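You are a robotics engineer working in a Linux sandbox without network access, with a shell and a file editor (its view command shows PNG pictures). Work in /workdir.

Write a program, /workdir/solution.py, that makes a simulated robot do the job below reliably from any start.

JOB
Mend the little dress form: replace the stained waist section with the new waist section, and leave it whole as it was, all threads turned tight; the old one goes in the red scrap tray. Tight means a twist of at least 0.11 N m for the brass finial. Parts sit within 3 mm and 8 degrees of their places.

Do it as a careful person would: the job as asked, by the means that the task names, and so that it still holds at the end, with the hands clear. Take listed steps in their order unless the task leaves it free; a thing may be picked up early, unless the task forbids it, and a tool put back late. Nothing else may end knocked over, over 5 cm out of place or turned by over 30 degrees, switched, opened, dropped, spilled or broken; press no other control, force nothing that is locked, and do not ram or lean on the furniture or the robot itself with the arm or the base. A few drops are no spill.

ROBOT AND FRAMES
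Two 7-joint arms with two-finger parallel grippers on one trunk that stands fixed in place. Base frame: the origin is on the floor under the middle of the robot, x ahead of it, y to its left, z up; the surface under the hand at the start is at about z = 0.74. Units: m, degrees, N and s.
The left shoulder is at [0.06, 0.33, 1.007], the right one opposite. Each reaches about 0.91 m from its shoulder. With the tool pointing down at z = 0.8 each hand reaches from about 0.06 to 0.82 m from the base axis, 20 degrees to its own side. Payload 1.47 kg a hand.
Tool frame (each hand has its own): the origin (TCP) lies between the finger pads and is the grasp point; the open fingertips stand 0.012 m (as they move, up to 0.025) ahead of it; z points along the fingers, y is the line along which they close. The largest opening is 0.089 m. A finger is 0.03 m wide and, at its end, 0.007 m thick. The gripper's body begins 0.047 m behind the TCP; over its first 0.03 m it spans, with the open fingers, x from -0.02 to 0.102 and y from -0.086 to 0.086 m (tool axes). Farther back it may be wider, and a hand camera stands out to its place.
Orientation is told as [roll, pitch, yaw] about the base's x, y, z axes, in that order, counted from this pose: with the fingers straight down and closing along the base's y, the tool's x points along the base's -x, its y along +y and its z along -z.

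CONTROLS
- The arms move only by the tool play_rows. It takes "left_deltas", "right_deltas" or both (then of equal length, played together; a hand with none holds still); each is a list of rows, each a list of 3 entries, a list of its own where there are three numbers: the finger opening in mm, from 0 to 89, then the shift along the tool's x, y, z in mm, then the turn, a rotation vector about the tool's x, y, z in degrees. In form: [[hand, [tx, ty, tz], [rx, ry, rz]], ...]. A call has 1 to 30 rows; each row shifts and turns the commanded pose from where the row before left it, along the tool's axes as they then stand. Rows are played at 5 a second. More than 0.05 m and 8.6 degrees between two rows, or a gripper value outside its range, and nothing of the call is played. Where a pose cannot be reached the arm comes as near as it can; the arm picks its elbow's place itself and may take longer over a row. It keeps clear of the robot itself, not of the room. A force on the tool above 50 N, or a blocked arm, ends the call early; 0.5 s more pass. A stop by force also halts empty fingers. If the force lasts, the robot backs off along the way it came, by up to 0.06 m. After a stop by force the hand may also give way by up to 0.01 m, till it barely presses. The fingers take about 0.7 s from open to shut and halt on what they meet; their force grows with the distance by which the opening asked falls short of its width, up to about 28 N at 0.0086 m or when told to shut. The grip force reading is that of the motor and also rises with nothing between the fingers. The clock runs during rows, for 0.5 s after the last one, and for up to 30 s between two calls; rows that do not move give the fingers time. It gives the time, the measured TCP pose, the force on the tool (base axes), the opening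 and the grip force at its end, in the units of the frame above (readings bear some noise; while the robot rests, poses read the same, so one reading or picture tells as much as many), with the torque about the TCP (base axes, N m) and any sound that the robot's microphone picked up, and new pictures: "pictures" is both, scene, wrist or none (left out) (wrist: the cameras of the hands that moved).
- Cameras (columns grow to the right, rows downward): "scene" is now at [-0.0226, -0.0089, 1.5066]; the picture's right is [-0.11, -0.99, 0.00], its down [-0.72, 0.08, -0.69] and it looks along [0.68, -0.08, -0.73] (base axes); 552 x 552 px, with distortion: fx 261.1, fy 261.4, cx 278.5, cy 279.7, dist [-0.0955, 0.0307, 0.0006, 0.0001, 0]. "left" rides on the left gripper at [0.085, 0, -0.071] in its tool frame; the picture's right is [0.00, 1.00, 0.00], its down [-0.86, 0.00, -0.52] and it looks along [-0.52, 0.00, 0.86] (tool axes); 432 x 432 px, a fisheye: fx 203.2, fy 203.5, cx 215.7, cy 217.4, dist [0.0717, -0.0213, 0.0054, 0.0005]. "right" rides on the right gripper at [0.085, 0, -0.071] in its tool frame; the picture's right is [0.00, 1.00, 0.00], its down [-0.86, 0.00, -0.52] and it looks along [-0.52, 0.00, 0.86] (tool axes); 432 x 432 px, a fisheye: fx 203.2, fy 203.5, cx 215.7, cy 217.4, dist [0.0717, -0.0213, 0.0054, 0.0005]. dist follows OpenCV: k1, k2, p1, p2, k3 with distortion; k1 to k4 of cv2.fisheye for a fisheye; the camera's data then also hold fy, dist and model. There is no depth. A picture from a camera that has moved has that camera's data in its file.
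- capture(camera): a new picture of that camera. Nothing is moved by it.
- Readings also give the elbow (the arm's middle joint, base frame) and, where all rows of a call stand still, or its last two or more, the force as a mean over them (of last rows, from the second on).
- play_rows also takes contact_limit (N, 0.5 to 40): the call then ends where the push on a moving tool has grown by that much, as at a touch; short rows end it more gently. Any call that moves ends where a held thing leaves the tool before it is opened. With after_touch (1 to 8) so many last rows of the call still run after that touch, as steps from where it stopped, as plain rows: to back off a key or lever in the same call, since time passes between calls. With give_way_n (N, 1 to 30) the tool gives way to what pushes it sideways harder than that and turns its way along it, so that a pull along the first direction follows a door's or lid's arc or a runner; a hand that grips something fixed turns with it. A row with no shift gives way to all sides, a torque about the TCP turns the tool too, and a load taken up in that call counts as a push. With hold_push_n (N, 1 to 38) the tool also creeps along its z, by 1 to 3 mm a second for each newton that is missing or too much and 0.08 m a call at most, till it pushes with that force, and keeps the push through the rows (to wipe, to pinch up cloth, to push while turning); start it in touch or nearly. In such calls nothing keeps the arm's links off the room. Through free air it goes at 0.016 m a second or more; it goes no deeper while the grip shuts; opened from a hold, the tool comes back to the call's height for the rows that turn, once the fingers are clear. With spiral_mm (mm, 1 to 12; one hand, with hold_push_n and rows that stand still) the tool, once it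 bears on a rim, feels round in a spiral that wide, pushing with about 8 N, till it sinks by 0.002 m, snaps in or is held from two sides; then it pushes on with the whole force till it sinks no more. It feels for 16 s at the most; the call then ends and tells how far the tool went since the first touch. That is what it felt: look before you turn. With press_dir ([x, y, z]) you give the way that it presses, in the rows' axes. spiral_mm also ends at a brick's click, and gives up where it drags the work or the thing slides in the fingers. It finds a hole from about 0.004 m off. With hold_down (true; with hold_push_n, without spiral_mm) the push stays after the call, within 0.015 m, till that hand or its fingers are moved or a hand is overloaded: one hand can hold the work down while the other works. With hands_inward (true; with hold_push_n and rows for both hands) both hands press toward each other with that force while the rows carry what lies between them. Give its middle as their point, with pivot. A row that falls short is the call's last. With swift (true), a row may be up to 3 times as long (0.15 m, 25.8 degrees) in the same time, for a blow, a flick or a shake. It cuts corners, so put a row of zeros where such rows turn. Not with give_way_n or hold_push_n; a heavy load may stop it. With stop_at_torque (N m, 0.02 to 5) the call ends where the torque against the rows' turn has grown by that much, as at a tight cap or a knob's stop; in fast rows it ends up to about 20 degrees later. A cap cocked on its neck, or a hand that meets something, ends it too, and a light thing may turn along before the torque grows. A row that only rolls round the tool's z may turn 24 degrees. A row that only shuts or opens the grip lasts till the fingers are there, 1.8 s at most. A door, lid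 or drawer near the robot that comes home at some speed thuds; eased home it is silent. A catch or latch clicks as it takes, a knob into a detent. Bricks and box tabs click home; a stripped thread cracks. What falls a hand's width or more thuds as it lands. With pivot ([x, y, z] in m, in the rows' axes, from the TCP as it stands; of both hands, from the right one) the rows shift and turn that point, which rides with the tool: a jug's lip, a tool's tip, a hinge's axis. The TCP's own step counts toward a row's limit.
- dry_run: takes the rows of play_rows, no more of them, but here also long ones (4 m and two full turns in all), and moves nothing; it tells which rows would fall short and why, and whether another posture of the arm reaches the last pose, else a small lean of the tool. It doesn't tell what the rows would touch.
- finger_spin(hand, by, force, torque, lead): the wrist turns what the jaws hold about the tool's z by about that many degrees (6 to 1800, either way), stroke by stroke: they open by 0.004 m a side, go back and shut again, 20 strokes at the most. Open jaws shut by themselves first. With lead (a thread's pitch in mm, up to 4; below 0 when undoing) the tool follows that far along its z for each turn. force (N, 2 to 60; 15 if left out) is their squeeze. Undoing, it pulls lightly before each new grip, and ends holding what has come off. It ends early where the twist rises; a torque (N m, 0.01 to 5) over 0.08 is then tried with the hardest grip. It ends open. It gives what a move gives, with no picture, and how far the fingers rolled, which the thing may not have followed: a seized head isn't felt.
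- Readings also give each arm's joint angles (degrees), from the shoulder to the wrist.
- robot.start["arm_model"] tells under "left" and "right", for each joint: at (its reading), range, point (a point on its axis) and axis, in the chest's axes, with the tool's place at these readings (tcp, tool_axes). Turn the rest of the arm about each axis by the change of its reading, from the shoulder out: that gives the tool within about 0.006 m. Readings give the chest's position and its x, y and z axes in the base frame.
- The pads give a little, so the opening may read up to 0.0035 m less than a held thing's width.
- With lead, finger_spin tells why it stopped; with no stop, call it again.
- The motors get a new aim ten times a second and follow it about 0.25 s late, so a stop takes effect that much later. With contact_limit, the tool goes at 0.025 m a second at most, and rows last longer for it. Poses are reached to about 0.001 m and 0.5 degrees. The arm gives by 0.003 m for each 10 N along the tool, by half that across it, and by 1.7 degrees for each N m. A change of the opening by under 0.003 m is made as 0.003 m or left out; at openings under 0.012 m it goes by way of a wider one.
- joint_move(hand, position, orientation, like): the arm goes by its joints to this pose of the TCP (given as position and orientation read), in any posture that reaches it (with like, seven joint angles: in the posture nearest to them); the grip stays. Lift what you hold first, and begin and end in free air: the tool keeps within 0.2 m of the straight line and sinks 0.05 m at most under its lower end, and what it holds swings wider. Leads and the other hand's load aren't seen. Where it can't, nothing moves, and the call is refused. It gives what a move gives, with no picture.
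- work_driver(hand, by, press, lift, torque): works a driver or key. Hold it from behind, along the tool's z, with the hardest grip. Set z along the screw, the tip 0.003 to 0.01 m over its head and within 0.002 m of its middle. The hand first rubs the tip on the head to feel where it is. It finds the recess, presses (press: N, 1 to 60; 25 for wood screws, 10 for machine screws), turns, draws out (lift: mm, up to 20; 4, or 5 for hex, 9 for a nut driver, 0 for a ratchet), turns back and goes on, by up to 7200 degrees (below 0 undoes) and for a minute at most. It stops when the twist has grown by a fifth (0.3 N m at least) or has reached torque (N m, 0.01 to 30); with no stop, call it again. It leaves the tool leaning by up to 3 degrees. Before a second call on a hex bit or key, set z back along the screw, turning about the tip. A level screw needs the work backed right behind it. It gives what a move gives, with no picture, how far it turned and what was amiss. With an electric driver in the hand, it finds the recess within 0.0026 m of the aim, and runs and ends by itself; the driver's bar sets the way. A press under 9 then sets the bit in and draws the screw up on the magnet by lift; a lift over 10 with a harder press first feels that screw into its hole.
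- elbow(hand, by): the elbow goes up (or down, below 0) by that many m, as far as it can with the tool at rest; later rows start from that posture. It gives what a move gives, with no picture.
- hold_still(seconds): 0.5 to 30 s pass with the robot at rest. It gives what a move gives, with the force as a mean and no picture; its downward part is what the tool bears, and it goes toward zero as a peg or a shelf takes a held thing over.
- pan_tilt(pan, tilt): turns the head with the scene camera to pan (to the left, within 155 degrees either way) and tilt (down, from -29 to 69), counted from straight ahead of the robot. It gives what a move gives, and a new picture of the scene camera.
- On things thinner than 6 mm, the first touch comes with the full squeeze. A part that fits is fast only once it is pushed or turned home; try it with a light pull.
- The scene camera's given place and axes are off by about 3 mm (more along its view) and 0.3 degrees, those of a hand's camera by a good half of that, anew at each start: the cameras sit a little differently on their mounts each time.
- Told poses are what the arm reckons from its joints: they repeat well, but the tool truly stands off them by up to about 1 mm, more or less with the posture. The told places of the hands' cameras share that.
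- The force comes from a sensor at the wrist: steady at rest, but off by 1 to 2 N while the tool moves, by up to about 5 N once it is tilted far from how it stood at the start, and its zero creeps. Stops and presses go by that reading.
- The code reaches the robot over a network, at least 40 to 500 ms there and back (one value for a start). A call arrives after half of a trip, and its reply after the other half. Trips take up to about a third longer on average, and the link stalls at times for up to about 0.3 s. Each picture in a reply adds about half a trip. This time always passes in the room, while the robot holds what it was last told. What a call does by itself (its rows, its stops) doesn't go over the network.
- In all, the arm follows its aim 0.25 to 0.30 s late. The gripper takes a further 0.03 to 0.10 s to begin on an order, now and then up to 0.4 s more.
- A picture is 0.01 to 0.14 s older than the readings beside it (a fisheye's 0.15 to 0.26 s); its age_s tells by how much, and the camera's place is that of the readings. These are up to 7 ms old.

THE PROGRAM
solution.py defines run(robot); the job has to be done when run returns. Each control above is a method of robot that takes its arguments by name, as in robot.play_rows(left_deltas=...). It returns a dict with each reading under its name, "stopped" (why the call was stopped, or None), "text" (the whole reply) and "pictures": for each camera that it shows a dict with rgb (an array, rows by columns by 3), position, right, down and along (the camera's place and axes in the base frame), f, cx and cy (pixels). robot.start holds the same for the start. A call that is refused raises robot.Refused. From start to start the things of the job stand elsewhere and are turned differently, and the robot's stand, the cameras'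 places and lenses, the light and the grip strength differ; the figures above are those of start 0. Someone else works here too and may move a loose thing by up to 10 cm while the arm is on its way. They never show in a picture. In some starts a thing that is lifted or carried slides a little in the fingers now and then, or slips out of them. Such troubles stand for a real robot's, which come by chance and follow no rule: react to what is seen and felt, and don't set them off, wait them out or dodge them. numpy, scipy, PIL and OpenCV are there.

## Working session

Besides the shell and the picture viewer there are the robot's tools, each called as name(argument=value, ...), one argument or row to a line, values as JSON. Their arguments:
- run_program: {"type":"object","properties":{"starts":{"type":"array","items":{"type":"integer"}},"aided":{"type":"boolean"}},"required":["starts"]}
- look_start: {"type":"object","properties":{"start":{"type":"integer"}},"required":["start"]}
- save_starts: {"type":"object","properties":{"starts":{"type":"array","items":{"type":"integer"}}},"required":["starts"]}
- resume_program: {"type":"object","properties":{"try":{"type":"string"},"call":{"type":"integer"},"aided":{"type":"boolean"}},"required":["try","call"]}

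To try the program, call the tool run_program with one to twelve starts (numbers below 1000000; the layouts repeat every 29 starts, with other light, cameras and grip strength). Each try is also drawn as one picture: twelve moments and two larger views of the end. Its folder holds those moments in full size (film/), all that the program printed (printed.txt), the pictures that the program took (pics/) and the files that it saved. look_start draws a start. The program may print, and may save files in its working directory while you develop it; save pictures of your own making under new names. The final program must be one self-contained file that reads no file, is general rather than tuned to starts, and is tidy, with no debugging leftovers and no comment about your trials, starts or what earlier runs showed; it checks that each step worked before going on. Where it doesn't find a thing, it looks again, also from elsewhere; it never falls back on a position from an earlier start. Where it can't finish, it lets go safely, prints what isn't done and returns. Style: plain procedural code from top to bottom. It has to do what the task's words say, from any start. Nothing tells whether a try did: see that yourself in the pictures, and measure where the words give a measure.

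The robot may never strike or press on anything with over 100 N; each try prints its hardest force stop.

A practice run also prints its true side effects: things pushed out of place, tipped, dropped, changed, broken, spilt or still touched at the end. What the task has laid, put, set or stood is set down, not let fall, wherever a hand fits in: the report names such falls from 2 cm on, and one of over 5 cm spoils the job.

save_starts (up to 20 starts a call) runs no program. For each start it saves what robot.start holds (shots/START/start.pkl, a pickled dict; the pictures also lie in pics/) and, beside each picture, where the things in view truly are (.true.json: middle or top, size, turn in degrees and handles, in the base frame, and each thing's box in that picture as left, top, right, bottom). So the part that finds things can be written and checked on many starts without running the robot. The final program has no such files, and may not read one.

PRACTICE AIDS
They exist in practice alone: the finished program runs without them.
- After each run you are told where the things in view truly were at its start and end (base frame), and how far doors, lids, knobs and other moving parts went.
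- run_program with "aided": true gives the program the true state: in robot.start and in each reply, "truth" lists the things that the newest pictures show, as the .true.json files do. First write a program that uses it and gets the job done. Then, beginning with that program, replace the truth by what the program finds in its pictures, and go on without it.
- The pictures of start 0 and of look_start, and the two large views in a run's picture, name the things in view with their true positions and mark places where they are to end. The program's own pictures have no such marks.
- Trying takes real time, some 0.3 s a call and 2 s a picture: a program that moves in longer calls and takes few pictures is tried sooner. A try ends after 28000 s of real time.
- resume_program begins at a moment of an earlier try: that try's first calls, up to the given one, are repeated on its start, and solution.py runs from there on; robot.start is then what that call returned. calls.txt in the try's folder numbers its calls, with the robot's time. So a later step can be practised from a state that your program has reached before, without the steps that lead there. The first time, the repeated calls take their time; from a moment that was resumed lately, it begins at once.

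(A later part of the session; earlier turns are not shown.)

```bash
cd /workdir; sed -n 1,480p dev/main.py
```

```text
"""Mend the little dress form.

The finial is unscrewed, the parts above the waist are lifted off the post and laid in a row,
the stained waist goes to the red tray, and the form is built up again on the new waist.
Everything is found with the hand cameras, by fitting the parts' outlines to the pictures.

A hand pose is (position, heading, tilt): the fingers point down at tilt 0 and lean towards
the heading as the tilt grows. A part's pose is (middle of its underside, axes).
"""
import cv2
import numpy as np
from scipy.ndimage import gaussian_filter1d
from scipy.spatial import cKDTree
from scipy.spatial.transform import Rotation

# Heights in m.
TABLE = 0.74
TRAY_FLOOR = 0.744
BODY_BASE = 0.795
BAR_TOP = 0.967
STUD_TOP = 0.981
THREAD_LENGTH = 0.006
SEAT = {'finial': 0.969, 'neck': 0.949, 'shoulder': 0.927, 'chest': 0.905, 'bust': 0.883,
        'rib': 0.861, 'old waist': 0.839, 'new waist': 0.839}
UPPER_PARTS = ['finial', 'neck', 'shoulder', 'chest', 'bust', 'rib']
ROUND_PARTS = ['finial', 'neck']

# Shapes in mm. The body: height, half length, depth to the front, depth to the back.
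BODY = [(0, 41.8, 26.2, 28.8), (11, 43, 26.3, 32.3), (22, 42.8, 26.4, 31.3), (33, 38.9, 25.3, 27.8),
        (44, 33.2, 23.2, 23.8), (55, 31.6, 22.1, 22), (66, 31.4, 22.5, 21.5), (77, 33.9, 23.8, 21.6),
        (88, 36.7, 29.2, 23.7), (99, 38, 33.5, 23.8), (110, 39.2, 32.1, 24.7), (121, 40, 27, 24.7),
        (132, 43, 22.8, 24), (138, 46.3, 20.6, 22.6), (143, 44.6, 19.2, 20.6), (148, 35, 17.6, 18.1),
        (154, 18.6, 14.4, 14.9)]
FINIAL = [(0, 13.4), (17.2, 13.45), (21, 6), (22, 5), (27.7, 7.6), (31.2, 5), (34, 2.3)]
NECK = [(0, 14.1), (10, 14.1), (20, 14.1)]

# Colours after white balance: warmth, greenness and how far each may stray.
COLOUR = {'cream': (0.42, 0.075, 0.2, 0.055), 'brown': (0.65, -0.055, 0.4, 0.06),
          'brass': (1.4, 0.35, 0.6, 0.17), 'red': (1.1, -0.5, 0.5, 0.25),
          'green': (-0.08, 0.17, 0.15, 0.09), 'grey': (0, 0, 0.14, 0.06)}

# How freely a fit may shift (m) and turn (rad) a shape, about the base's axes.
STANDING = (0.02, 0.02, 1e-4, 1e-4, 1e-4, 0.4)
LEVEL = (0.01, 0.01, 0.003, 1e-4, 1e-4, 0.4)
NEAR_BY = (0.002, 0.002, 0.001, 0.03, 0.03, 0.07)
ANY_WAY = (0.01, 0.01, 0.005, 0.15, 0.15, 0.15)
GOOD_FIT = 0.5

CELL = 0.0025
GRID = np.stack(np.meshgrid(np.arange(0.1, 0.95, CELL), np.arange(-0.6, 0.7, CELL), 0, indexing='ij'), -1)[:, :, 0]

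SIDE = {'left': 1, 'right': -1}
SIDE_TILT = 60
SAFE_HEIGHT = 1.05
ROW = {'finial': 0.565, 'neck': 0.495, 'shoulder': 0.41, 'chest': 0.3, 'bust': 0.195, 'rib': 0.095,
       'old waist': 0, 'new waist': 0}
TIGHT = 0.14    # N m, the least twist that is accepted for the finial
FIRM = 0.25     # N m, the twist at which tightening ends at the latest
TRIES = 6

READING = {}    # the robot's newest readings
GRIP = {}       # hand: the opening asked for, mm
LENS = {}       # hand: white balance and mounting error of its camera
HELD = {}       # hand: name of the part it carries, and that part's pose in the tool's axes
PLACE = {}      # name: pose of a part that is off the form, as last seen
FORM = {}       # the form's pose, the parts on it and what is known of its post
BENCH = {}      # trays, free surface, the row and the hands' tasks


class Unfinished(Exception):
    """The job cannot go on."""


class Lost(Exception):
    """The part is not where it should be and has to be looked for."""


def up(height):
    return np.array([0, 0, height])


def at_height(point, height):
    return np.array([point[0], point[1], height])


def towards(heading):
    return np.array([np.cos(np.radians(heading)), np.sin(np.radians(heading)), 0])


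def bearing(vector):
    return np.degrees(np.arctan2(vector[1], vector[0]))


def wrap(angle):
    return (angle + 180) % 360 - 180


def apart(a, b):
    return np.linalg.norm(np.asarray(a)[..., :2] - np.asarray(b)[..., :2], axis=-1)


def turned(yaw, pitch=0):
    return Rotation.from_euler('yz', [pitch, yaw], degrees=True).as_matrix()


# ---------------------------------------------------------------- shapes

def ring(height, half, front, back, squareness):
    angle = np.linspace(0, 2 * np.pi, 48, endpoint=False)
    x, y = (np.sign(v) * np.abs(v) ** (2 / squareness) for v in (np.cos(angle), np.sin(angle)))
    return np.stack([half * x, np.where(y < 0, front, back) * y, np.full(48, height)], 1) / 1000


def body_rings(low, high):
    """The body's outlines between two heights, measured from the lower one."""
    low, high = (round((height - BODY_BASE) * 1000) for height in (low, high))
    return np.array([ring(z - low, *size, 2.35) for z, *size in BODY if low <= z <= high])


def shape_of(name):
    if name == 'finial':
        rings, hole, colour = np.array([ring(z, r, r, r, 2) for z, r in FINIAL]), None, 'brass'
    elif name == 'neck':
        rings, hole, colour = np.array([ring(z, r, r, r, 2) for z, r in NECK]), ring(0, 8, 8, 8, 2), 'brown'
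    else:
        rings, hole, colour = body_rings(SEAT[name], SEAT[name] + 0.022), ring(0, 7, 3.6, 3.6, 20), 'cream'
    front, back = rings[..., 1].min(), rings[..., 1].max()
    return {'rings': rings, 'hole': hole, 'colour': colour, 'height': rings[..., 2].max(),
            'width': (back - front) * 1000, 'middle': (back + front) / 2}


SHAPE = {name: shape_of(name) for name in SEAT}


def body_up_to(height):
    return {'rings': body_rings(BODY_BASE, height), 'hole': None, 'colour': 'cream'}


def centre_of(name, pose):
    return pose[0] + pose[1] @ [0, SHAPE[name]['middle'], SHAPE[name]['height'] / 2]


def points_of(name, pose):
    return SHAPE[name]['rings'].reshape(-1, 3) @ pose[1].T + pose[0]


# ---------------------------------------------------------------- pictures

def project(view, points):
    offset = points - view['position']
    x, y, z = offset @ view['right'], offset @ view['down'], offset @ view['along']
    radius = np.hypot(x, y) + 1e-12
    angle = np.arctan2(radius, z)
    scale = angle * np.polyval([*view['dist'][3::-1], 1], angle ** 2) / radius
    return np.stack([view['cx'] + view['f'] * x * scale, view['cy'] + view['fy'] * y * scale], -1)


def sample(view, pixels):
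    pixels = pixels.astype(np.float32)
    return cv2.remap(view['rgb'], pixels[..., 0], pixels[..., 1], cv2.INTER_LINEAR)


def from_above(view, height):
    return sample(view, project(view, GRID + up(height)))


def chroma(rgb):
    red, green, blue = np.moveaxis(np.log(rgb + 8), -1, 0)
    return red - blue, green - (red + blue) / 2


def likeness(rgb, colour):
    warmth, greenness = chroma(rgb)
    warm, green, warm_spread, green_spread = COLOUR[colour]
    return 1 / (1 + (((warmth - warm) / warm_spread) ** 2 + ((greenness - green) / green_spread) ** 2) ** 2 / 2)


def smooth(image, size):
    return cv2.blur(np.float32(image), (int(size / CELL) | 1,) * 2)


def camera_axes(view):
    return np.array([view['right'], view['down'], view['along']])


def view_of(picture, hand):
    """A picture with its highlights spread out and the grey table as white."""
    view = {key: np.array(picture[key], float)
            for key in ('position', 'right', 'down', 'along', 'f', 'fy', 'cx', 'cy', 'dist')}
    rgb = np.float32(picture['rgb'])
    view['rgb'] = rgb + np.float32(0.013) * np.maximum(rgb - 190, 0) ** 2
    if hand not in LENS:
        rgb = from_above(view, TABLE)[(abs(GRID[..., 0] - 0.42) < 0.12) & (abs(GRID[..., 1]) < 0.45)]
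        warmth, greenness = chroma(rgb)
        grey = np.median(rgb[(abs(warmth) < 0.3) & (abs(greenness) < 0.08) & (rgb.mean(1) > 70)], 0)
        LENS[hand] = {'white': grey.mean() / grey, 'shift': np.zeros(3), 'checks': 0}
    view['rgb'] *= LENS[hand]['white']
    view['position'] += LENS[hand]['shift'] @ camera_axes(view)
    return view


def outline(view, rings, count):
    """Pixels round the outline of a stack of rings, their outward normals and their places in space."""
    pixels = project(view, rings)
    corner, zoom = pixels.min((0, 1)), 400 / np.ptp(pixels, axis=(0, 1)).max()
    drawn = np.round((pixels - corner) * zoom + 2).astype(np.int32)
    mask = np.zeros((405, 405), np.uint8)
    for k in range(max(1, len(drawn) - 1)):
        cv2.fillConvexPoly(mask, cv2.convexHull(drawn[k:k + 2].reshape(-1, 2)), 1)
    line = max(cv2.findContours(mask, cv2.RETR_EXTERNAL, cv2.CHAIN_APPROX_NONE)[0], key=len)[:, 0].astype(float)
    chosen = np.linspace(0, len(line), count, endpoint=False).astype(int)
    tangent = gaussian_filter1d(line, 6, 0, order=1, mode='wrap')[chosen]
    normal = tangent[:, ::-1] * [-1, 1] / (np.linalg.norm(tangent, axis=1, keepdims=True) + 1e-9)
    line = (gaussian_filter1d(line, 3, 0, mode='wrap')[chosen] - 2) / zoom + corner
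    return line, normal, rings.reshape(-1, 3)[cKDTree(pixels.reshape(-1, 2)).query(line)[1]]


def find_edges(view, line, normal, reach, colour, contrast):
    """How far along each normal the colour ends, and how sure that is."""
    steps = np.arange(-reach - 2.5, reach + 2.6, 0.5)
    rgb = sample(view, line[:, None] + steps[:, None] * normal[:, None])
    like = likeness(gaussian_filter1d(rgb, 1, 1), colour)
    slope = gaussian_filter1d(rgb, 1.4, 1, order=1) * 4 / (rgb.mean((1, 2), keepdims=True) + 15)
    red, green, blue = np.moveaxis(slope, -1, 0)
    strength = np.sqrt(slope.mean(2) ** 2 + 4 * (red - blue) ** 2 + 4 * (2 * green - red - blue) ** 2)
    before, here, after = strength[:, 4:-6], strength[:, 5:-5], strength[:, 6:-4]
    merit = (here >= before) * (here > after) * here / (here + 0.25)
    merit *= (like[:, :-10] + 0.1) * (1.15 - contrast * like[:, 10:])
    best = np.arange(len(line)), (merit / (1 + (steps[5:-5] / (0.7 * reach)) ** 2)).argmax(1)
    between = (before - after)[best] / np.minimum((before - 2 * here + after)[best], -1e-6) / 4
    return steps[best[1] + 5] + np.clip(between, -0.3, 0.3), np.minimum(merit[best] / 0.4, 1)


def pull_to_edges(view, shape, pose, freedom, with_hole, shares):
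    """Move a shape towards the edges that lie within these shares of its size, step by step."""
    position, axes = pose
    freedom, total = np.array(freedom), np.zeros(6)
    size = np.ptp(project(view, shape['rings'] @ axes.T + position), axis=(0, 1)).max()
    for share in shares:
        reach = float(np.clip(round(share * size), 2, 16))
        line, normal, places = outline(view, shape['rings'] @ axes.T + position, 100)
        found = [(normal, places, *find_edges(view, line, normal, reach, shape['colour'], 1))]
        if with_hole and shape['hole'] is not None and share <= 0.03 and abs(axes[2, 2]) > 0.7:
            rim = shape['hole'] + up(shape['height'] * (axes[2, 2] > 0))
            line, normal, places = outline(view, rim[None] @ axes.T + position, 24)
            found.append((-normal, places, *find_edges(view, line, -normal, reach, shape['colour'], 0.15)))
        normal, places, offset, sureness = map(np.concatenate, zip(*found))
        basis = np.eye(3)[:, None]
        motions = np.concatenate([basis + 0 * places, np.cross(basis, places - position)]) * 1e-5
        effect = ((project(view, places + motions) - project(view, places)) * normal).sum(2).T * 1e5 * freedom
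        step = np.zeros(6)
        for spread in (reach / 2, reach / 4, max(reach / 6, 0.4)):
            weighted = effect.T * sureness / (1 + ((offset - effect @ step) / spread) ** 2)
            step = np.linalg.solve(weighted @ effect + 2 * np.eye(6), weighted @ offset - 2 * total)
        total += step
        position = position + (step * freedom)[:3]
        axes = Rotation.from_rotvec((step * freedom)[3:]).as_matrix() @ axes
    return (position, axes), np.mean(sureness / (1 + ((offset - effect @ step) / 0.8) ** 2))


def best_of(fits):
    return max(fits, key=lambda result: result[1], default=(None, 0))


def fit(view, shape, pose, freedom, with_hole=True):
    """Move a shape till its outline lies on the picture's edges. Gives the pose and a quality from 0 to 1."""
    shares = (0.15, 0.11, 0.08, 0.05, 0.03, 0.02, 0.015, 0.015)
    return best_of(pull_to_edges(view, shape, pose, freedom, with_hole, shares[first:]) for first in (0, 4))


def stripe_vote(view, name, pose):
    """Only a section's front has a black stripe: 1 if the side in view agrees, -1 if not, 0 if neither shows."""
    girth, brim = SHAPE[name]['rings'][[1, 2 if pose[1][2, 2] > 0 else 0]]
    for face in (-1, 1):
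        depth = (face * girth[:, 1]).max()
        overhang = (face * brim[:, 1]).max() - depth
        spots = np.array([[x, face * depth, girth[0, 2]] for x in np.linspace(-0.01, 0.01, 9)]) @ pose[1].T + pose[0]
        sight = view['position'] - spots[4]
        if overhang < 0.003 and face * pose[1][:, 1] @ sight > 0.4 * np.linalg.norm(sight):
            shade = sample(view, project(view, spots)[None])[0].mean(1)
            return -face if shade[3:6].min() < 0.65 * min(shade[0], shade[-1]) else face
    return 0


def floor_at(point):
    in_tray = apart(point, BENCH['tray']) < 0.075 or apart(point, BENCH['spares']) < 0.07
    return TRAY_FLOOR if in_tray else TABLE


def resting_poses(name, centre):
    """The ways in which a part can lie with its centre at this place."""
    if name in ROUND_PARTS:
        ways = [turned(BENCH['row yaw'])] + [turned(yaw, 90) for yaw in range(0, 360, 30)]
    else:
        ways = [turned(yaw, pitch) for yaw in range(0, 360, 30) for pitch in (0, 180)]
    for axes in ways:
        pose = (np.zeros(3), axes)
        yield at_height(centre - centre_of(name, pose), floor_at(centre) - points_of(name, pose)[:, 2].min()), axes


def colour_patches(view, name):
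    """For each cell of the table, how much of a patch as wide as the part has its colour. The form is left out."""
    like = likeness(from_above(view, TABLE + 0.018), SHAPE[name]['colour'])
    for height in np.arange(BODY_BASE - 0.02, body_top() + 0.01, 0.02):
        share = (height - TABLE - 0.018) / (view['position'][2] - TABLE - 0.018)
        like *= apart(GRID + share * (view['position'] - GRID), FORM['pose'][0]) > 0.046
    return smooth(like * BENCH['top'], SHAPE[name]['width'] / 1000)


def spot_part(view, name, near, radius):
    """Fit the part to the patches of its colour on the table, the best fit first."""
    shape = SHAPE[name]
    like = colour_patches(view, name) * (apart(GRID, near) < radius)
    for other, pose in PLACE.items():
        if other != name and SHAPE[other]['colour'] == shape['colour']:
            like *= apart(GRID, pose[0]) > 0.035
    found = []
    while like.max() > 0.35 and len(found) < 5:
        peak = GRID[np.unravel_index(like.argmax(), like.shape)]
        patch = (apart(GRID, peak) < 0.03) & (like > 0.8 * like.max())
        fits = [fit(view, shape, pose, LEVEL) for pose in resting_poses(name, GRID[patch].mean(0))]
        if name not in ROUND_PARTS:
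            fits = [(pose, quality + 0.1 * min(stripe_vote(view, name, pose), 0) + 0.02 * (pose[1][2, 2] - 1))
                    for pose, quality in fits]
        found.append(best_of(fits))
        like *= apart(GRID, peak) > 0.05
    return sorted(found, key=lambda result: -result[1])


def spot_form(views):
    """The dark round foot with the cream body over it."""
    span = np.arange(-30, 31) * CELL
    radius = np.hypot(*np.meshgrid(span, span))
    inside, outside = abs(radius - 0.052) < 0.006, abs(radius - 0.068) < 0.006
    template = np.float32(outside / outside.sum() - inside / inside.sum())
    score = 0
    for view in views:
        rim = cv2.filter2D(np.log(from_above(view, TABLE + 0.004).mean(2) + 30), -1, template)
        cream = smooth(likeness(from_above(view, BODY_BASE + 0.02), 'cream'), 0.06)
        score = score + np.maximum(rim, 0) * (cream + 0.1) * (GRID[..., 0] > 0.3)
    return GRID[np.unravel_index(score.argmax(), score.shape)] + up(BODY_BASE) if score.max() > 0.1 else None


def spot_tray(views):
    """The corners of the red tray's rim."""
    red = np.max([likeness(from_above(view, TABLE + 0.02), 'red') for view in views], 0) > 0.5
    count, labels, stats, _ = cv2.connectedComponentsWithStats(np.uint8(red))
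    for k in 1 + np.argsort(-stats[1:, cv2.CC_STAT_AREA])[:2]:
        box = cv2.minAreaRect(np.float32(GRID[labels == k][:, :2]))
        if abs(min(box[1]) - 0.132) < 0.015 and abs(max(box[1]) - 0.152) < 0.015:
            return cv2.boxPoints(box).astype(float)
    return None


def map_table(views):
    """Where the table top is, and where it is bare."""
    bare = 0
    for view in views:
        rgb = from_above(view, TABLE)
        lit = rgb.mean(2) > 0.4 * np.percentile(rgb.mean(2), 75)
        bare = np.maximum(bare, lit * (likeness(rgb, 'grey') + likeness(rgb, 'green') > 0.5))
    BENCH['bare'] = smooth(bare, 0.03) > 0.8
    off_table = (BENCH['bare'][:, abs(GRID[0, :, 1]) < 0.3].mean(1) < 0.5) & (GRID[:, 0, 0] < 0.4)
    BENCH['edge'] = GRID[off_table, 0, 0].max(initial=0.19) - 0.008
    BENCH['top'] = GRID[..., 0] > BENCH['edge']
    BENCH['bare'] &= BENCH['top']


# ---------------------------------------------------------------- room for the hand

def tool_axes(heading, tilt):
    return turned(heading, -tilt) @ np.diag([1, -1, -1])


def cells(points):
    return np.clip(np.round((points[..., :2] - GRID[0, 0, :2]) / CELL).astype(int), 0, np.array(GRID.shape[:2]) - 1)


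def height_map(without=None):
    """How high the things on the table stand, with a margin round them."""
    heights = np.where(~BENCH['bare'] & (GRID[..., 0] > BENCH['edge'] + 0.2), TABLE + 0.06, 0).astype(np.float32)
    heights[(apart(GRID, BENCH['tray']) < 0.12) | (apart(GRID, BENCH['spares']) < 0.1)] = 0
    cv2.polylines(heights, [cells(BENCH['rim'])[:, ::-1].astype(np.int32)], True, TABLE + 0.025, 2)
    for name, pose in PLACE.items():
        if name != without:
            points = points_of(name, pose)
            cv2.fillConvexPoly(heights, cv2.convexHull(cells(points)[:, ::-1].astype(np.int32)), points[:, 2].max())
    distance = apart(GRID, FORM['pose'][0])
    heights[distance < 0.1] = np.minimum(heights[distance < 0.1], TABLE + 0.025)
    heights[distance < 0.058] = SEAT['neck'] + 0.008
    heights[distance < 0.025] = 1.012
    return cv2.dilate(heights, np.ones((3, 3)))


def hand_points(opening):
    """Points that fill the fingers, the gripper's body, the camera and the wrist, in the tool's axes."""
    half = opening / 2000
    boxes = [((-0.015, 0.015), (half, half + 0.01), (0, 0.02)), ((-0.015, 0.015), (half, half + 0.02), (-0.045, 0)),
             ((-0.02, 0.02), (0, 0.086), (-0.08, -0.047)), ((0.02, 0.11), (0, 0.035), (-0.11, -0.068)),
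             ((-0.058, 0.04), (0, 0.04), (-0.12, -0.084)), ((-0.05, 0.05), (0, 0.05), (-0.3, -0.12))]
    points = np.vstack([np.stack(np.meshgrid(*(np.linspace(a, b, int((b - a) / 0.012) + 2) for a, b in box)), -1)
                        .reshape(-1, 3) for box in boxes])
    return np.vstack([points, points * [1, -1, 1]])


def is_clear(heights, points, poses):
    for position, heading, tilt in poses:
        placed = points @ tool_axes(heading, tilt).T + position
        if np.any(placed[:, 2] < heights[tuple(cells(placed).T)]):
            return False
    return True


def bulk(hand, opening):
    points = hand_points(opening)
    return np.vstack([points, points_of(*HELD[hand])]) if hand in HELD else points


# ---------------------------------------------------------------- moving

def within_wrist(hand, heading):
    """The heading, counted within the one turn that this wrist can make."""
    return wrap(heading + 40 * SIDE[hand]) - 40 * SIDE[hand]


def measured_axes(hand):
    return Rotation.from_euler('xyz', READING[hand + '_orientation'], degrees=True).as_matrix() @ np.diag([-1, 1, -1])


def hand_pose(hand):
    axes = measured_axes(hand)
    heading = within_wrist(hand, bearing(axes[:, 1]) + 90)
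    tilt = np.degrees(np.arctan2(axes[:, 2] @ towards(heading), -axes[2, 2]))
    return np.array(READING[hand + '_position']), heading, tilt


def raised(pose, height):
    return pose[0] + up(height), pose[1], pose[2]


def poses_along(start, path, step, turn):
    poses = []
    for goal in path:
        swing = np.hypot(goal[1] - start[1], goal[2] - start[2])
        count = int(max(np.linalg.norm(goal[0] - start[0]) / step, swing / turn)) + 1
        poses += [tuple(a + (b - a) * k / count for a, b in zip(start, goal)) for k in range(1, count + 1)]
        start = goal
    return poses


def rows_along(hand, path, step, turn):
    position, axes, rows = hand_pose(hand)[0], measured_axes(hand), []
    for goal, heading, tilt in poses_along(hand_pose(hand), path, step, turn):
        goal_axes = tool_axes(heading, tilt)
        rows.append([GRIP[hand], (axes.T @ (goal - position) * 1000).tolist(),
                     Rotation.from_matrix(axes.T @ goal_axes).as_rotvec(degrees=True).tolist()])
        position, axes = goal, goal_axes
    return rows


def still(hand, count=1):
    return [[GRIP[hand], [0, 0, 0], [0, 0, 0]]] * count


def gap(hand):
    return READING[hand + '_finger_gap'] * 1000


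def play(robot, hand, rows, **options):
    """Play rows; True if nothing stopped them. Raises Lost when a carried part leaves the fingers."""
    for first in range(0, len(rows), 30):
        READING.update(robot.play_rows(**{hand + '_deltas': rows[first:first + 30]}, **options))
        record(hand, options)  #DBG
        if hand in HELD and (gap(hand) < GRIP[hand] + 5 or 'left the tool' in str(READING['stopped'])):
            say('SLIP', HELD[hand][0], state(hand), loud=True)  #DBG
            del HELD[hand]
            raise Lost
        if READING['stopped']:
            return False
    return True
```

```bash
cd /workdir; sed -n 481,960p dev/main.py
```

```text
def move(robot, hand, *path, step=0.04, **options):
    """Go through these poses in straight lines; True if the last one is reached."""
    unhindered = play(robot, hand, rows_along(hand, path, step, 7), **options)
    if unhindered and np.linalg.norm(hand_pose(hand)[0] - path[-1][0]) > 0.008: say('SHORT', path[-1], state(hand), loud=True)  #DBG
    return unhindered and np.linalg.norm(hand_pose(hand)[0] - path[-1][0]) < 0.008


def rise(robot, hand, height):
    move(robot, hand, raised(hand_pose(hand), height), step=0.02)


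def rise_to(robot, hand, height):
    if hand_pose(hand)[0][2] < height - 0.002:
        rise(robot, hand, height - hand_pose(hand)[0][2])


def settle(robot, hand, pose):
    for _ in range(3):
        if np.linalg.norm(hand_pose(hand)[0] - pose[0]) > 0.0006 or abs(hand_pose(hand)[1] - pose[1]) > 1:
            move(robot, hand, pose, step=0.01)


def set_grip(robot, hand, opening):
    GRIP[hand] = float(min(opening, 89))
    play(robot, hand, still(hand))


def route(hand, goal):
    """The lowest way to the goal that keeps the hand and its load off the things on the table."""
    start, heights, points = hand_pose(hand), height_map(), bulk(hand, max(gap(hand), GRIP[hand]))
    points = np.vstack([points, points + measured_axes(hand).T @ up(-0.01)])
    if is_clear(heights, points, poses_along(start, [goal], 0.015, 5)):
        return [goal]
    for level in (0.85, 0.95, SAFE_HEIGHT):
        first, last = (raised(pose, max(level - pose[0][2], 0)) for pose in (start, goal))
        if is_clear(heights, points, poses_along(first, [last], 0.015, 5)):
            break
    return [first, last, goal]


def go_to(robot, hand, goal, *onward):
    """Go to the goal if it and the onward poses are in reach from the arm's posture; True once there."""
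    way = route(hand, goal)
    try:
        trial = robot.dry_run(**{hand + '_deltas': rows_along(hand, [*way, *onward], 0.25, 40)})
    except robot.Refused:
        return False
    if 'every row is in reach' not in trial['text']:
        return False
    there = move(robot, hand, *way)
    if READING['stopped']:
        say('KNOCK', READING['stopped'], state(hand), loud=True)  #DBG
        rise(robot, hand, 0.06)
        BENCH['knocks'] += 1
        if BENCH['knocks'] > 2:
            raise Unfinished(f'the {hand} arm keeps meeting something')
    return there


def unwind(robot, hand, position, heading):
    """Swing the arm into a posture like its first one; False if it finds no way from here."""
    say('UNWIND', state(hand), READING[hand + '_joint angles'], loud=True)  #DBG
    try:
        READING.update(robot.joint_move(hand=hand, position=position.tolist(), orientation=[0, 0, wrap(heading + 180)],
                                        like=robot.start[hand + '_joint angles']))
    except robot.Refused:
        say('NO WAY', loud=True)  #DBG
        return False
    record(hand, {})  #DBG
    return True


def rest(robot, hand):
    """Take the hand up and to its own side, out of the other's way, and unwind the arm if need be."""
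    position, heading = np.array([0.27, 0.45 * SIDE[hand], 1.27]), -130 * SIDE[hand]
    there = np.linalg.norm(hand_pose(hand)[0] - position) < 0.02 or go_to(robot, hand, (position, heading, 0))
    if there and READING[hand + '_joint angles'][5] >= 0:
        return
    rise_to(robot, hand, 1.17)
    for share in (0, 0.2, 0.3, 0.5, 1, 1):
        if hand_pose(hand)[0][2] > 1.11 and unwind(robot, hand, position, heading):
            return
        _, wound, tilt = hand_pose(hand)
        move(robot, hand, (position, wound + share * (heading - wound), tilt - share * tilt))
    if np.linalg.norm(hand_pose(hand)[0] - position) > 0.1:
        raise Unfinished(f'the {hand} arm cannot get clear of the table')


def travel(robot, hand, goal, *onward):
    """Go to the goal with the other hand out of the way, an empty hand also by way of its resting place."""
    if any(abs(heading + 40 * SIDE[hand]) > 165 for _, heading, _ in (goal, *onward)):
        return False
    rest(robot, 'left' if hand == 'right' else 'right')
    if go_to(robot, hand, goal, *onward):
        return True
    if hand in HELD:
        return False
    rest(robot, hand)
    return go_to(robot, hand, goal, *onward)


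def look(robot, hand):
    play(robot, hand, still(hand), pictures='wrist')
    return view_of(READING['pictures'][hand], hand)


# ---------------------------------------------------------------- finding things

def hand_for(point):
    return 'left' if point[1] > 0 else 'right'


def overviews(robot, near):
    """Pictures of the table from one high place after another, the nearest first."""
    places = sorted([(0.42, 0.05, 0), (0.42, 0.3, 0), (0.42, -0.2, 0)], key=lambda place: apart(place, near))
    for x, y, tilt in places + [(0.5, 0.15, -15), (0.36, -0.05, 20)]:
        hand = next(iter(HELD), hand_for((x, y)))
        if travel(robot, hand, (np.array([x, y, 1.09]), -170 * SIDE[hand], tilt)):
            yield look(robot, hand)


def survey(robot):
    """Find the form, the trays and the free part of the table."""
    views = [view_of(robot.start['pictures'][hand], hand) for hand in SIDE]
    for shift in ([0.05, 0.08, 0], [-0.08, 0.05, 0.03], [0.1, -0.08, 0], None):
        centre, rim = spot_form(views), spot_tray(views)
        if centre is not None and rim is not None:
            break
        if shift is None:
            raise Unfinished('the dress form or the red tray is not to be seen')
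        position, heading, tilt = hand_pose('left')
        move(robot, 'left', (position + shift, heading, tilt))
        views.append(look(robot, 'left'))
    map_table(views)
    FORM.update(pose=(centre, turned(-90)), parts=['old waist', *UPPER_PARTS[::-1]], bias=[])
    BENCH.update(rim=rim, tray=rim.mean(0), spares=centre, turner=hand_for(centre), knocks=0)
    green = np.max([smooth(likeness(from_above(view, TABLE + 0.008), 'green'), 0.11) for view in views], 0)
    score = green * np.max([colour_patches(view, 'new waist') for view in views], 0)
    BENCH['spares'] = GRID[np.unravel_index(score.argmax(), score.shape)]
    say('survey', centre, BENCH['tray'], BENCH['spares'], BENCH['edge'])  #DBG


def body_top():
    return min(SEAT['neck'], SEAT[FORM['parts'][-1]] + 0.022) if FORM['parts'] else SEAT['new waist']


def see_form(view, afresh=False):
    """Update the form's pose from a picture; False if it does not show."""
    shape = body_up_to(body_top())
    pose, quality = fit(view, shape, FORM['pose'], STANDING)
    if afresh or quality < 0.6:
        centres = [centre for centre in (pose[0], spot_form([view])) if centre is not None]
        yaws = bearing(FORM['pose'][1][:, 0]) + (np.arange(0, 360, 30) if afresh else np.array([-25, 0, 25]))
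        pose, quality = best_of(fit(view, shape, (centre, turned(yaw)), STANDING) for centre in centres for yaw in yaws)
    say('form', pose[0], round(bearing(pose[1][:, 0]), 1), 'q%.2f' % quality, true('form', pose))  #DBG
    if quality > 0.4:
        FORM['pose'] = pose
    return quality > 0.4


def watch_form(robot, hand, viewpoint, afresh=False):
    """Go to the pose that viewpoint() gives and look at the form, till it is seen to stand still there."""
    elsewhere = overviews(robot, FORM['pose'][0])
    for _ in range(TRIES):
        before = FORM['pose']
        if not travel(robot, hand, viewpoint()):
            rest(robot, hand)
            continue
        view = look(robot, hand)
        if not see_form(view, afresh):
            if not any(see_form(other, afresh) for other in elsewhere):
                break
        elif apart(before[0], FORM['pose'][0]) < 0.008 and before[1][:, 0] @ FORM['pose'][1][:, 0] > 0.995:
            return view
    raise Unfinished('the dress form is not to be seen standing')


def plan_row():
    """Choose the hand that carries the parts and the line on the table where they wait."""
    yaw = bearing(FORM['pose'][1][:, 0])
    hand = 'left' if wrap(2 * yaw + 184) > 0 else 'right'
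    x = min(FORM['pose'][0][0] - 0.15, BENCH['tray'][0] - 0.16, 0.37)
    BENCH.update({'carrier': hand, 'row x': max(x, 0.32, BENCH['edge'] + 0.07), 'row yaw': 90 * np.sign(yaw),
                  'turn': 0 if yaw * SIDE[hand] < 0 else 180})
    say('row', BENCH['carrier'], BENCH['turner'], BENCH['row x'])  #DBG


def grip_on(hand, name, pose, heading, tilt):
    """The hand pose that takes an upright part, with the finger tips just above its underside."""
    lean = np.radians(tilt)
    height = 0.0247 * np.cos(lean) + 0.015 * abs(np.sin(lean)) + 0.0012
    position = at_height(centre_of(name, pose), pose[0][2] + height) - 0.0115 * np.sin(lean) * towards(heading)
    return position, within_wrist(hand, heading), tilt


def side_grip(name, pose):
    return grip_on(BENCH['carrier'], name, pose, bearing(pose[1][:, 0]) + BENCH['turn'], SIDE_TILT)


def on_post(height):
    return at_height(FORM['pose'][0], height), FORM['pose'][1]


def loose_seat(name):
    """The height to which the part slides down the post."""
    return SEAT[name] + THREAD_LENGTH * (name == 'finial')


def over_post():
    position, heading, tilt = side_grip('neck', on_post(1.018))
    return position - 0.03 * towards(heading), heading, tilt


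def beside_post():
    """From here the form shows past a part in the hand."""
    position, heading, tilt = side_grip('neck', on_post(STUD_TOP + 0.008))
    return position - 0.09 * towards(heading) - [0.11, 0, 0], heading, tilt


def height_on_post(view, name):
    """The height of the part's underside if it is on the post, else None."""
    seat, scores = loose_seat(name), {}
    for height in [seat] + [height for height in (BAR_TOP, STUD_TOP) if height > seat]:
        expected, gain = on_post(height), 0
        if height == seat and name not in ROUND_PARTS:
            without, with_it = (fit(view, body_up_to(top), FORM['pose'], STANDING) for top in (seat, seat + 0.022))
            expected, gain = (at_height(with_it[0][0], seat), with_it[0][1]), with_it[1] - without[1]
        pose, quality = fit(view, SHAPE[name], expected, NEAR_BY, with_hole=False)
        scores[height] = quality + gain - 40 * np.linalg.norm(pose[0] - expected[0])
    say('on post', name, {h: round(q, 2) for h, q in scores.items()})  #DBG
    return max(scores, key=scores.get) if max(scores.values()) > 0.41 else None


def check_post(robot, name):
    """Look whether the part is on the post, and note how high."""
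    if name in FORM['parts']:
        FORM['parts'].remove(name)
    FORM['height'] = height_on_post(watch_form(robot, BENCH['carrier'], beside_post), name)
    if FORM['height'] is not None:
        FORM['parts'].append(name)
    return FORM['height'] is not None


def look_at_front(robot, pose):
    """A close, slanting picture of a part on the table: of its front if there is room, else of another side."""
    hand = hand_for(pose[0])
    GRIP[hand] = 89.0
    front = bearing(-pose[1][:, 1])
    for heading in (front, front + 180, front + 25, front - 25, -170 * SIDE[hand], -90 * SIDE[hand]):
        for height, distance in ((0.87, 0.06), (0.95, 0.11), (SAFE_HEIGHT, 0.17)):
            viewpoint = at_height(pose[0] + distance * towards(heading), height), within_wrist(hand, heading), 0
            if is_clear(height_map(), hand_points(89), [raised(viewpoint, -0.02)]) and travel(robot, hand, viewpoint):
                return look(robot, hand)
    return None


def inspect(robot, name, pose):
    """Look whether the part lies about here, and look again till its stripe tells which way round."""
    PLACE.pop(name, None)
    for _ in range(3):
        view = look_at_front(robot, pose)
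        pose, quality = best_of(spot_part(view, name, pose[0], 0.06) if view else ())
        say('inspect', name, describe(pose), 'q%.2f' % quality, pose and stripe_vote(view, name, pose), true(name, pose))  #DBG
        if quality < GOOD_FIT:
            break
        PLACE[name] = pose
        if name in ROUND_PARTS or stripe_vote(view, name, pose) > 0:
            break
    return name in PLACE


def search(robot, name, near):
    """Look over the table for a part, from one place after another."""
    PLACE.pop(name, None)
    for view in overviews(robot, near):
        found = spot_part(view, name, near, 0.55)
        say('search', name, [(describe(pose), round(quality, 2)) for pose, quality in found])  #DBG
        if any(quality > 0.35 and inspect(robot, name, pose) for pose, quality in found[:2]):
            return
    raise Unfinished(f'the {name} is not to be found')


def follow(view, name):
    """Update a part's place from a close picture; gives how far it has moved."""
    before = PLACE[name]
    pose, quality = fit(view, SHAPE[name], before, LEVEL)
    if quality < GOOD_FIT:
        pose, quality = best_of(spot_part(view, name, before[0], 0.14))
        if quality > GOOD_FIT and name not in ROUND_PARTS and pose[1][:, 0] @ before[1][:, 0] < 0.5:
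            quality = 0
    say('follow', name, describe(pose), 'q%.2f' % quality, true(name, pose))  #DBG
    if quality < GOOD_FIT:
        raise Lost
    PLACE[name] = at_height(pose[0], pose[0][2] + floor_at(pose[0]) - points_of(name, pose)[:, 2].min()), pose[1]
    return apart(centre_of(name, pose), centre_of(name, before))


def check_camera(view, hand, name):
    """A section on the table stands at a known height: correct the camera's place by it."""
    if name in UPPER_PARTS and name not in ROUND_PARTS and LENS[hand]['checks'] < 4:
        error = fit(view, SHAPE[name], PLACE[name], LEVEL)[0][0][2] - PLACE[name][0][2]
        LENS[hand]['checks'] += 1
        LENS[hand]['shift'] = LENS[hand]['shift'] - camera_axes(view) @ up(error / LENS[hand]['checks'])
        say('lens', LENS[hand]['shift'] * 1000)  #DBG


def held_pose(hand):
    position, axes = HELD[hand][1]
    return hand_pose(hand)[0] + measured_axes(hand) @ position, measured_axes(hand) @ axes


def hold(hand, name, pose):
    axes = measured_axes(hand)
    HELD[hand] = name, (axes.T @ (pose[0] - hand_pose(hand)[0]), axes.T @ pose[1])


def see_held(view, hand):
    """Measure how the part sits in the fingers; False if that does not show."""
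    name, expected = HELD[hand][0], held_pose(hand)
    ahead = 0.008 * towards(hand_pose(hand)[1])
    starts = [(expected[0] + shift, expected[1]) for shift in (0, ahead, -ahead, up(-0.008))]
    pose, quality = best_of(fit(view, SHAPE[name], start, ANY_WAY) for start in starts)
    lean = np.degrees(np.arccos(min(pose[1][2, 2], 1)))  #DBG
    if name in ROUND_PARTS:
        pose = pose[0], Rotation.align_vectors([pose[1][:, 2]], [expected[1][:, 2]])[0].as_matrix() @ expected[1]
    if pose[1][2, 2] > np.cos(np.radians(13 if name in ROUND_PARTS else 6)):
        level = turned(bearing(pose[1][:, 0]))
        position = fit(view, SHAPE[name], (pose[0], level), LEVEL)[0][0]
        has_slid = abs(position[2] - expected[0][2]) > 0.004
        pose = position if has_slid else at_height(position, expected[0][2]), level
    say('held', name, 'moved', ((pose[0] - expected[0]) * 1000).round(1), 'lean %.1f q%.2f' % (lean, quality), true(name, pose))  #DBG
    if quality > 0.35:
        hold(hand, name, pose)
    return quality > 0.35


# ---------------------------------------------------------------- turning the finial

def twist(robot, hand, angle, rate=24, pitch=0, shift=(0, 0, 0), **options):
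    """Turn the hand about the upright through its grasp point, clockwise from above, sinking a pitch (mm) a turn."""
    lean = np.radians(BENCH['lean'])
    down = np.array([-np.sin(lean), 0, np.cos(lean)])
    count = int(np.ceil(abs(angle) / min(rate, 8 if lean else 24))) or 8
    if 'hold_push_n' in options:
        options['press_dir'] = down.tolist()
    way = down * pitch * angle / 360 + measured_axes(hand).T @ shift * 1000
    return play(robot, hand, [[GRIP[hand], (way / count).tolist(), (down * angle / count).tolist()]] * count, **options)


def plan_strokes(robot):
    """Choose the least lean of the hand at which it can work round the finial."""
    hand, centre = BENCH['turner'], FORM['pose'][0]
    middle = bearing(centre - [0.06, 0.33 * SIDE[hand], 0])
    for lean, swing in ((0, 120), (20, 55), (30, 40)):
        if travel(robot, hand, *((at_height(centre, SAFE_HEIGHT), middle + k * swing, lean) for k in (0, -1, 1))):
            BENCH.update(lean=lean, swing=swing, middle=middle)
            say('strokes', lean, swing, middle)  #DBG
            return
    raise Unfinished('the finial is out of reach')


def see_finial(view, near):
    starts = [near] + [near + 0.008 * towards(way) for way in range(0, 360, 60)]
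    pose, quality = best_of(fit(view, SHAPE['finial'], (start, np.eye(3)), LEVEL) for start in starts)
    say('finial', pose[0], 'q%.2f' % quality, true('finial', pose))  #DBG
    return pose[0] if quality > 0.4 else None


def centre_on_finial(robot):
    """Put the open fingers round the finial and give the middle of its underside.

    Looks from three sides tell the finial's place apart from the camera's mounting error.
    """
    hand, middle, swing, lean = (BENCH[key] for key in ('turner', 'middle', 'swing', 'lean'))
    GRIP[hand] = 60.0
    for _ in range(3):
        view = watch_form(robot, hand, lambda: (at_height(FORM['pose'][0], SAFE_HEIGHT), middle, lean))
        near = see_finial(view, on_post(SEAT['finial'] + 0.003)[0])
        if near is None or not move(robot, hand, (at_height(near, 1.003), middle, lean), step=0.005, contact_limit=3):
            continue
        seen, terms = [], []
        for heading in (middle, middle - swing, middle + swing):
            twist(robot, hand, hand_pose(hand)[1] - heading)
            seen.append(see_finial(look(robot, hand), near))
            terms.append(np.hstack([np.eye(2), turned(heading)[:2, :2]]))
        if all(place is not None for place in seen):
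            solution = np.linalg.lstsq(np.vstack(terms), np.array(seen)[:, :2].ravel(), rcond=None)[0]
            say('centre', solution, true('finial', (at_height(solution, np.mean(seen, 0)[2]), None)))  #DBG
            return at_height(solution, np.mean(seen, 0)[2])
    raise Unfinished('the finial is not to be seen on the post')


def grip_finial(robot, centre, heading, lift):
    """Go round with open fingers and take the finial, which stands this much over its seat."""
    hand, lean = BENCH['turner'], BENCH['lean']
    set_grip(robot, hand, 42)
    twist(robot, hand, hand_pose(hand)[1] - heading)
    height = grip_on(hand, 'finial', on_post(SEAT['finial'] + max(lift, 0.001) + 0.002), heading, lean)[0][2]
    settle(robot, hand, (at_height(centre, height), heading, lean))
    set_grip(robot, hand, 13)
    if abs(gap(hand) - SHAPE['finial']['width']) > 4:
        raise Unfinished('the fingers do not find the finial')


def leave_finial(robot):
    set_grip(robot, BENCH['turner'], 60)
    rise_to(robot, BENCH['turner'], SAFE_HEIGHT)


def unscrew_finial(robot, lift=0):
    """Turn the finial till a light pull lifts it, and leave it standing on the stud.

    A finial that binds at the start of the thread is run in a little first.
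    """
    hand, middle, swing = (BENCH[key] for key in ('turner', 'middle', 'swing'))
    centre, binds = centre_on_finial(robot), lift > 0
    if not lift:
        FORM['tight height'] = centre[2]
        grip_finial(robot, centre, middle - swing, lift)
        twist(robot, hand, 0, hold_push_n=4)
        twist(robot, hand, -30, rate=2, hold_push_n=4, stop_at_torque=0.3)
    for _ in range(int(4000 / (2 * swing))):
        near_end = lift > 0.85 * THREAD_LENGTH
        if near_end and binds:
            say('EASE', loud=True)  #DBG
            grip_finial(robot, centre, middle + swing, lift)
            twist(robot, hand, min(2 * swing, 110), pitch=1, stop_at_torque=0.15)
        grip_finial(robot, centre, middle - swing, lift)
        start = hand_pose(hand)[1]
        binds = not twist(robot, hand, -2 * swing, pitch=1, stop_at_torque=0.1 if near_end else 0.22)
        lift = min(lift + (hand_pose(hand)[1] - start) / 360000, THREAD_LENGTH)
        say('unscrew', round(lift * 360000), binds, state(hand), true_finial())  #DBG
        if lift > 0.85 * THREAD_LENGTH:
            pose = hand_pose(hand)
            free = move(robot, hand, raised(pose, 0.0025), step=0.001, contact_limit=3)
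            say('pull', free, state(hand))  #DBG
            move(robot, hand, pose, step=0.002)
            if free:
                leave_finial(robot)
                FORM['height'] = loose_seat('finial')
                return
    raise Unfinished('the finial does not come loose')


def tighten(robot, centre, lift):
    """Turn the finial home in small steps, pressing the form on the table and yielding sideways; gives its twist."""
    hand, heading, twists = BENCH['turner'], BENCH['middle'] + 40, []
    set_grip(robot, hand, 42)
    twist(robot, hand, hand_pose(hand)[1] - heading)
    play(robot, hand, still(hand, 2))
    idle_force, idle_twist = np.array(READING[hand + '_ft_force']), READING[hand + '_moment'][2]
    grip_finial(robot, centre, heading, lift)
    for angle in [0] + [6] * 13:
        strain = at_height(READING[hand + '_ft_force'] - idle_force, 0)
        twist(robot, hand, angle, rate=3, shift=0.0003 * strain, hold_push_n=5)
        twists.append(READING[hand + '_moment'][2] - idle_twist)
        if twists[-1] > FIRM or sum(value > TIGHT for value in twists) == 3:
            break
    say('tighten', np.round(twists, 2), state(hand))  #DBG
    return max(twists)


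def screw_on_finial(robot):
    """Screw the finial down from where it stands on the stud till it is as low as it was; gives its twist."""
    hand, middle, swing = (BENCH[key] for key in ('turner', 'middle', 'swing'))
    rest(robot, hand)
    centre = centre_on_finial(robot)
    lift = centre[2] - FORM['tight height']
    for stroke in range(int(5000 / (2 * swing))):
        grip_finial(robot, centre, middle + swing, lift)
        start = hand_pose(hand)[1]
        if stroke * 2 * swing < 400:
            unhindered = twist(robot, hand, 2 * swing, rate=15, hold_push_n=2, stop_at_torque=0.1)
        else:
            unhindered = twist(robot, hand, 2 * swing, rate=24 if lift > 0.0025 else 8, pitch=1, stop_at_torque=0.08)
        lift -= (start - hand_pose(hand)[1]) / 360000
        say('screw %.1f' % (lift * 1000), unhindered, state(hand), true_finial())  #DBG
        borne = 0 if unhindered else tighten(robot, centre, lift)
```

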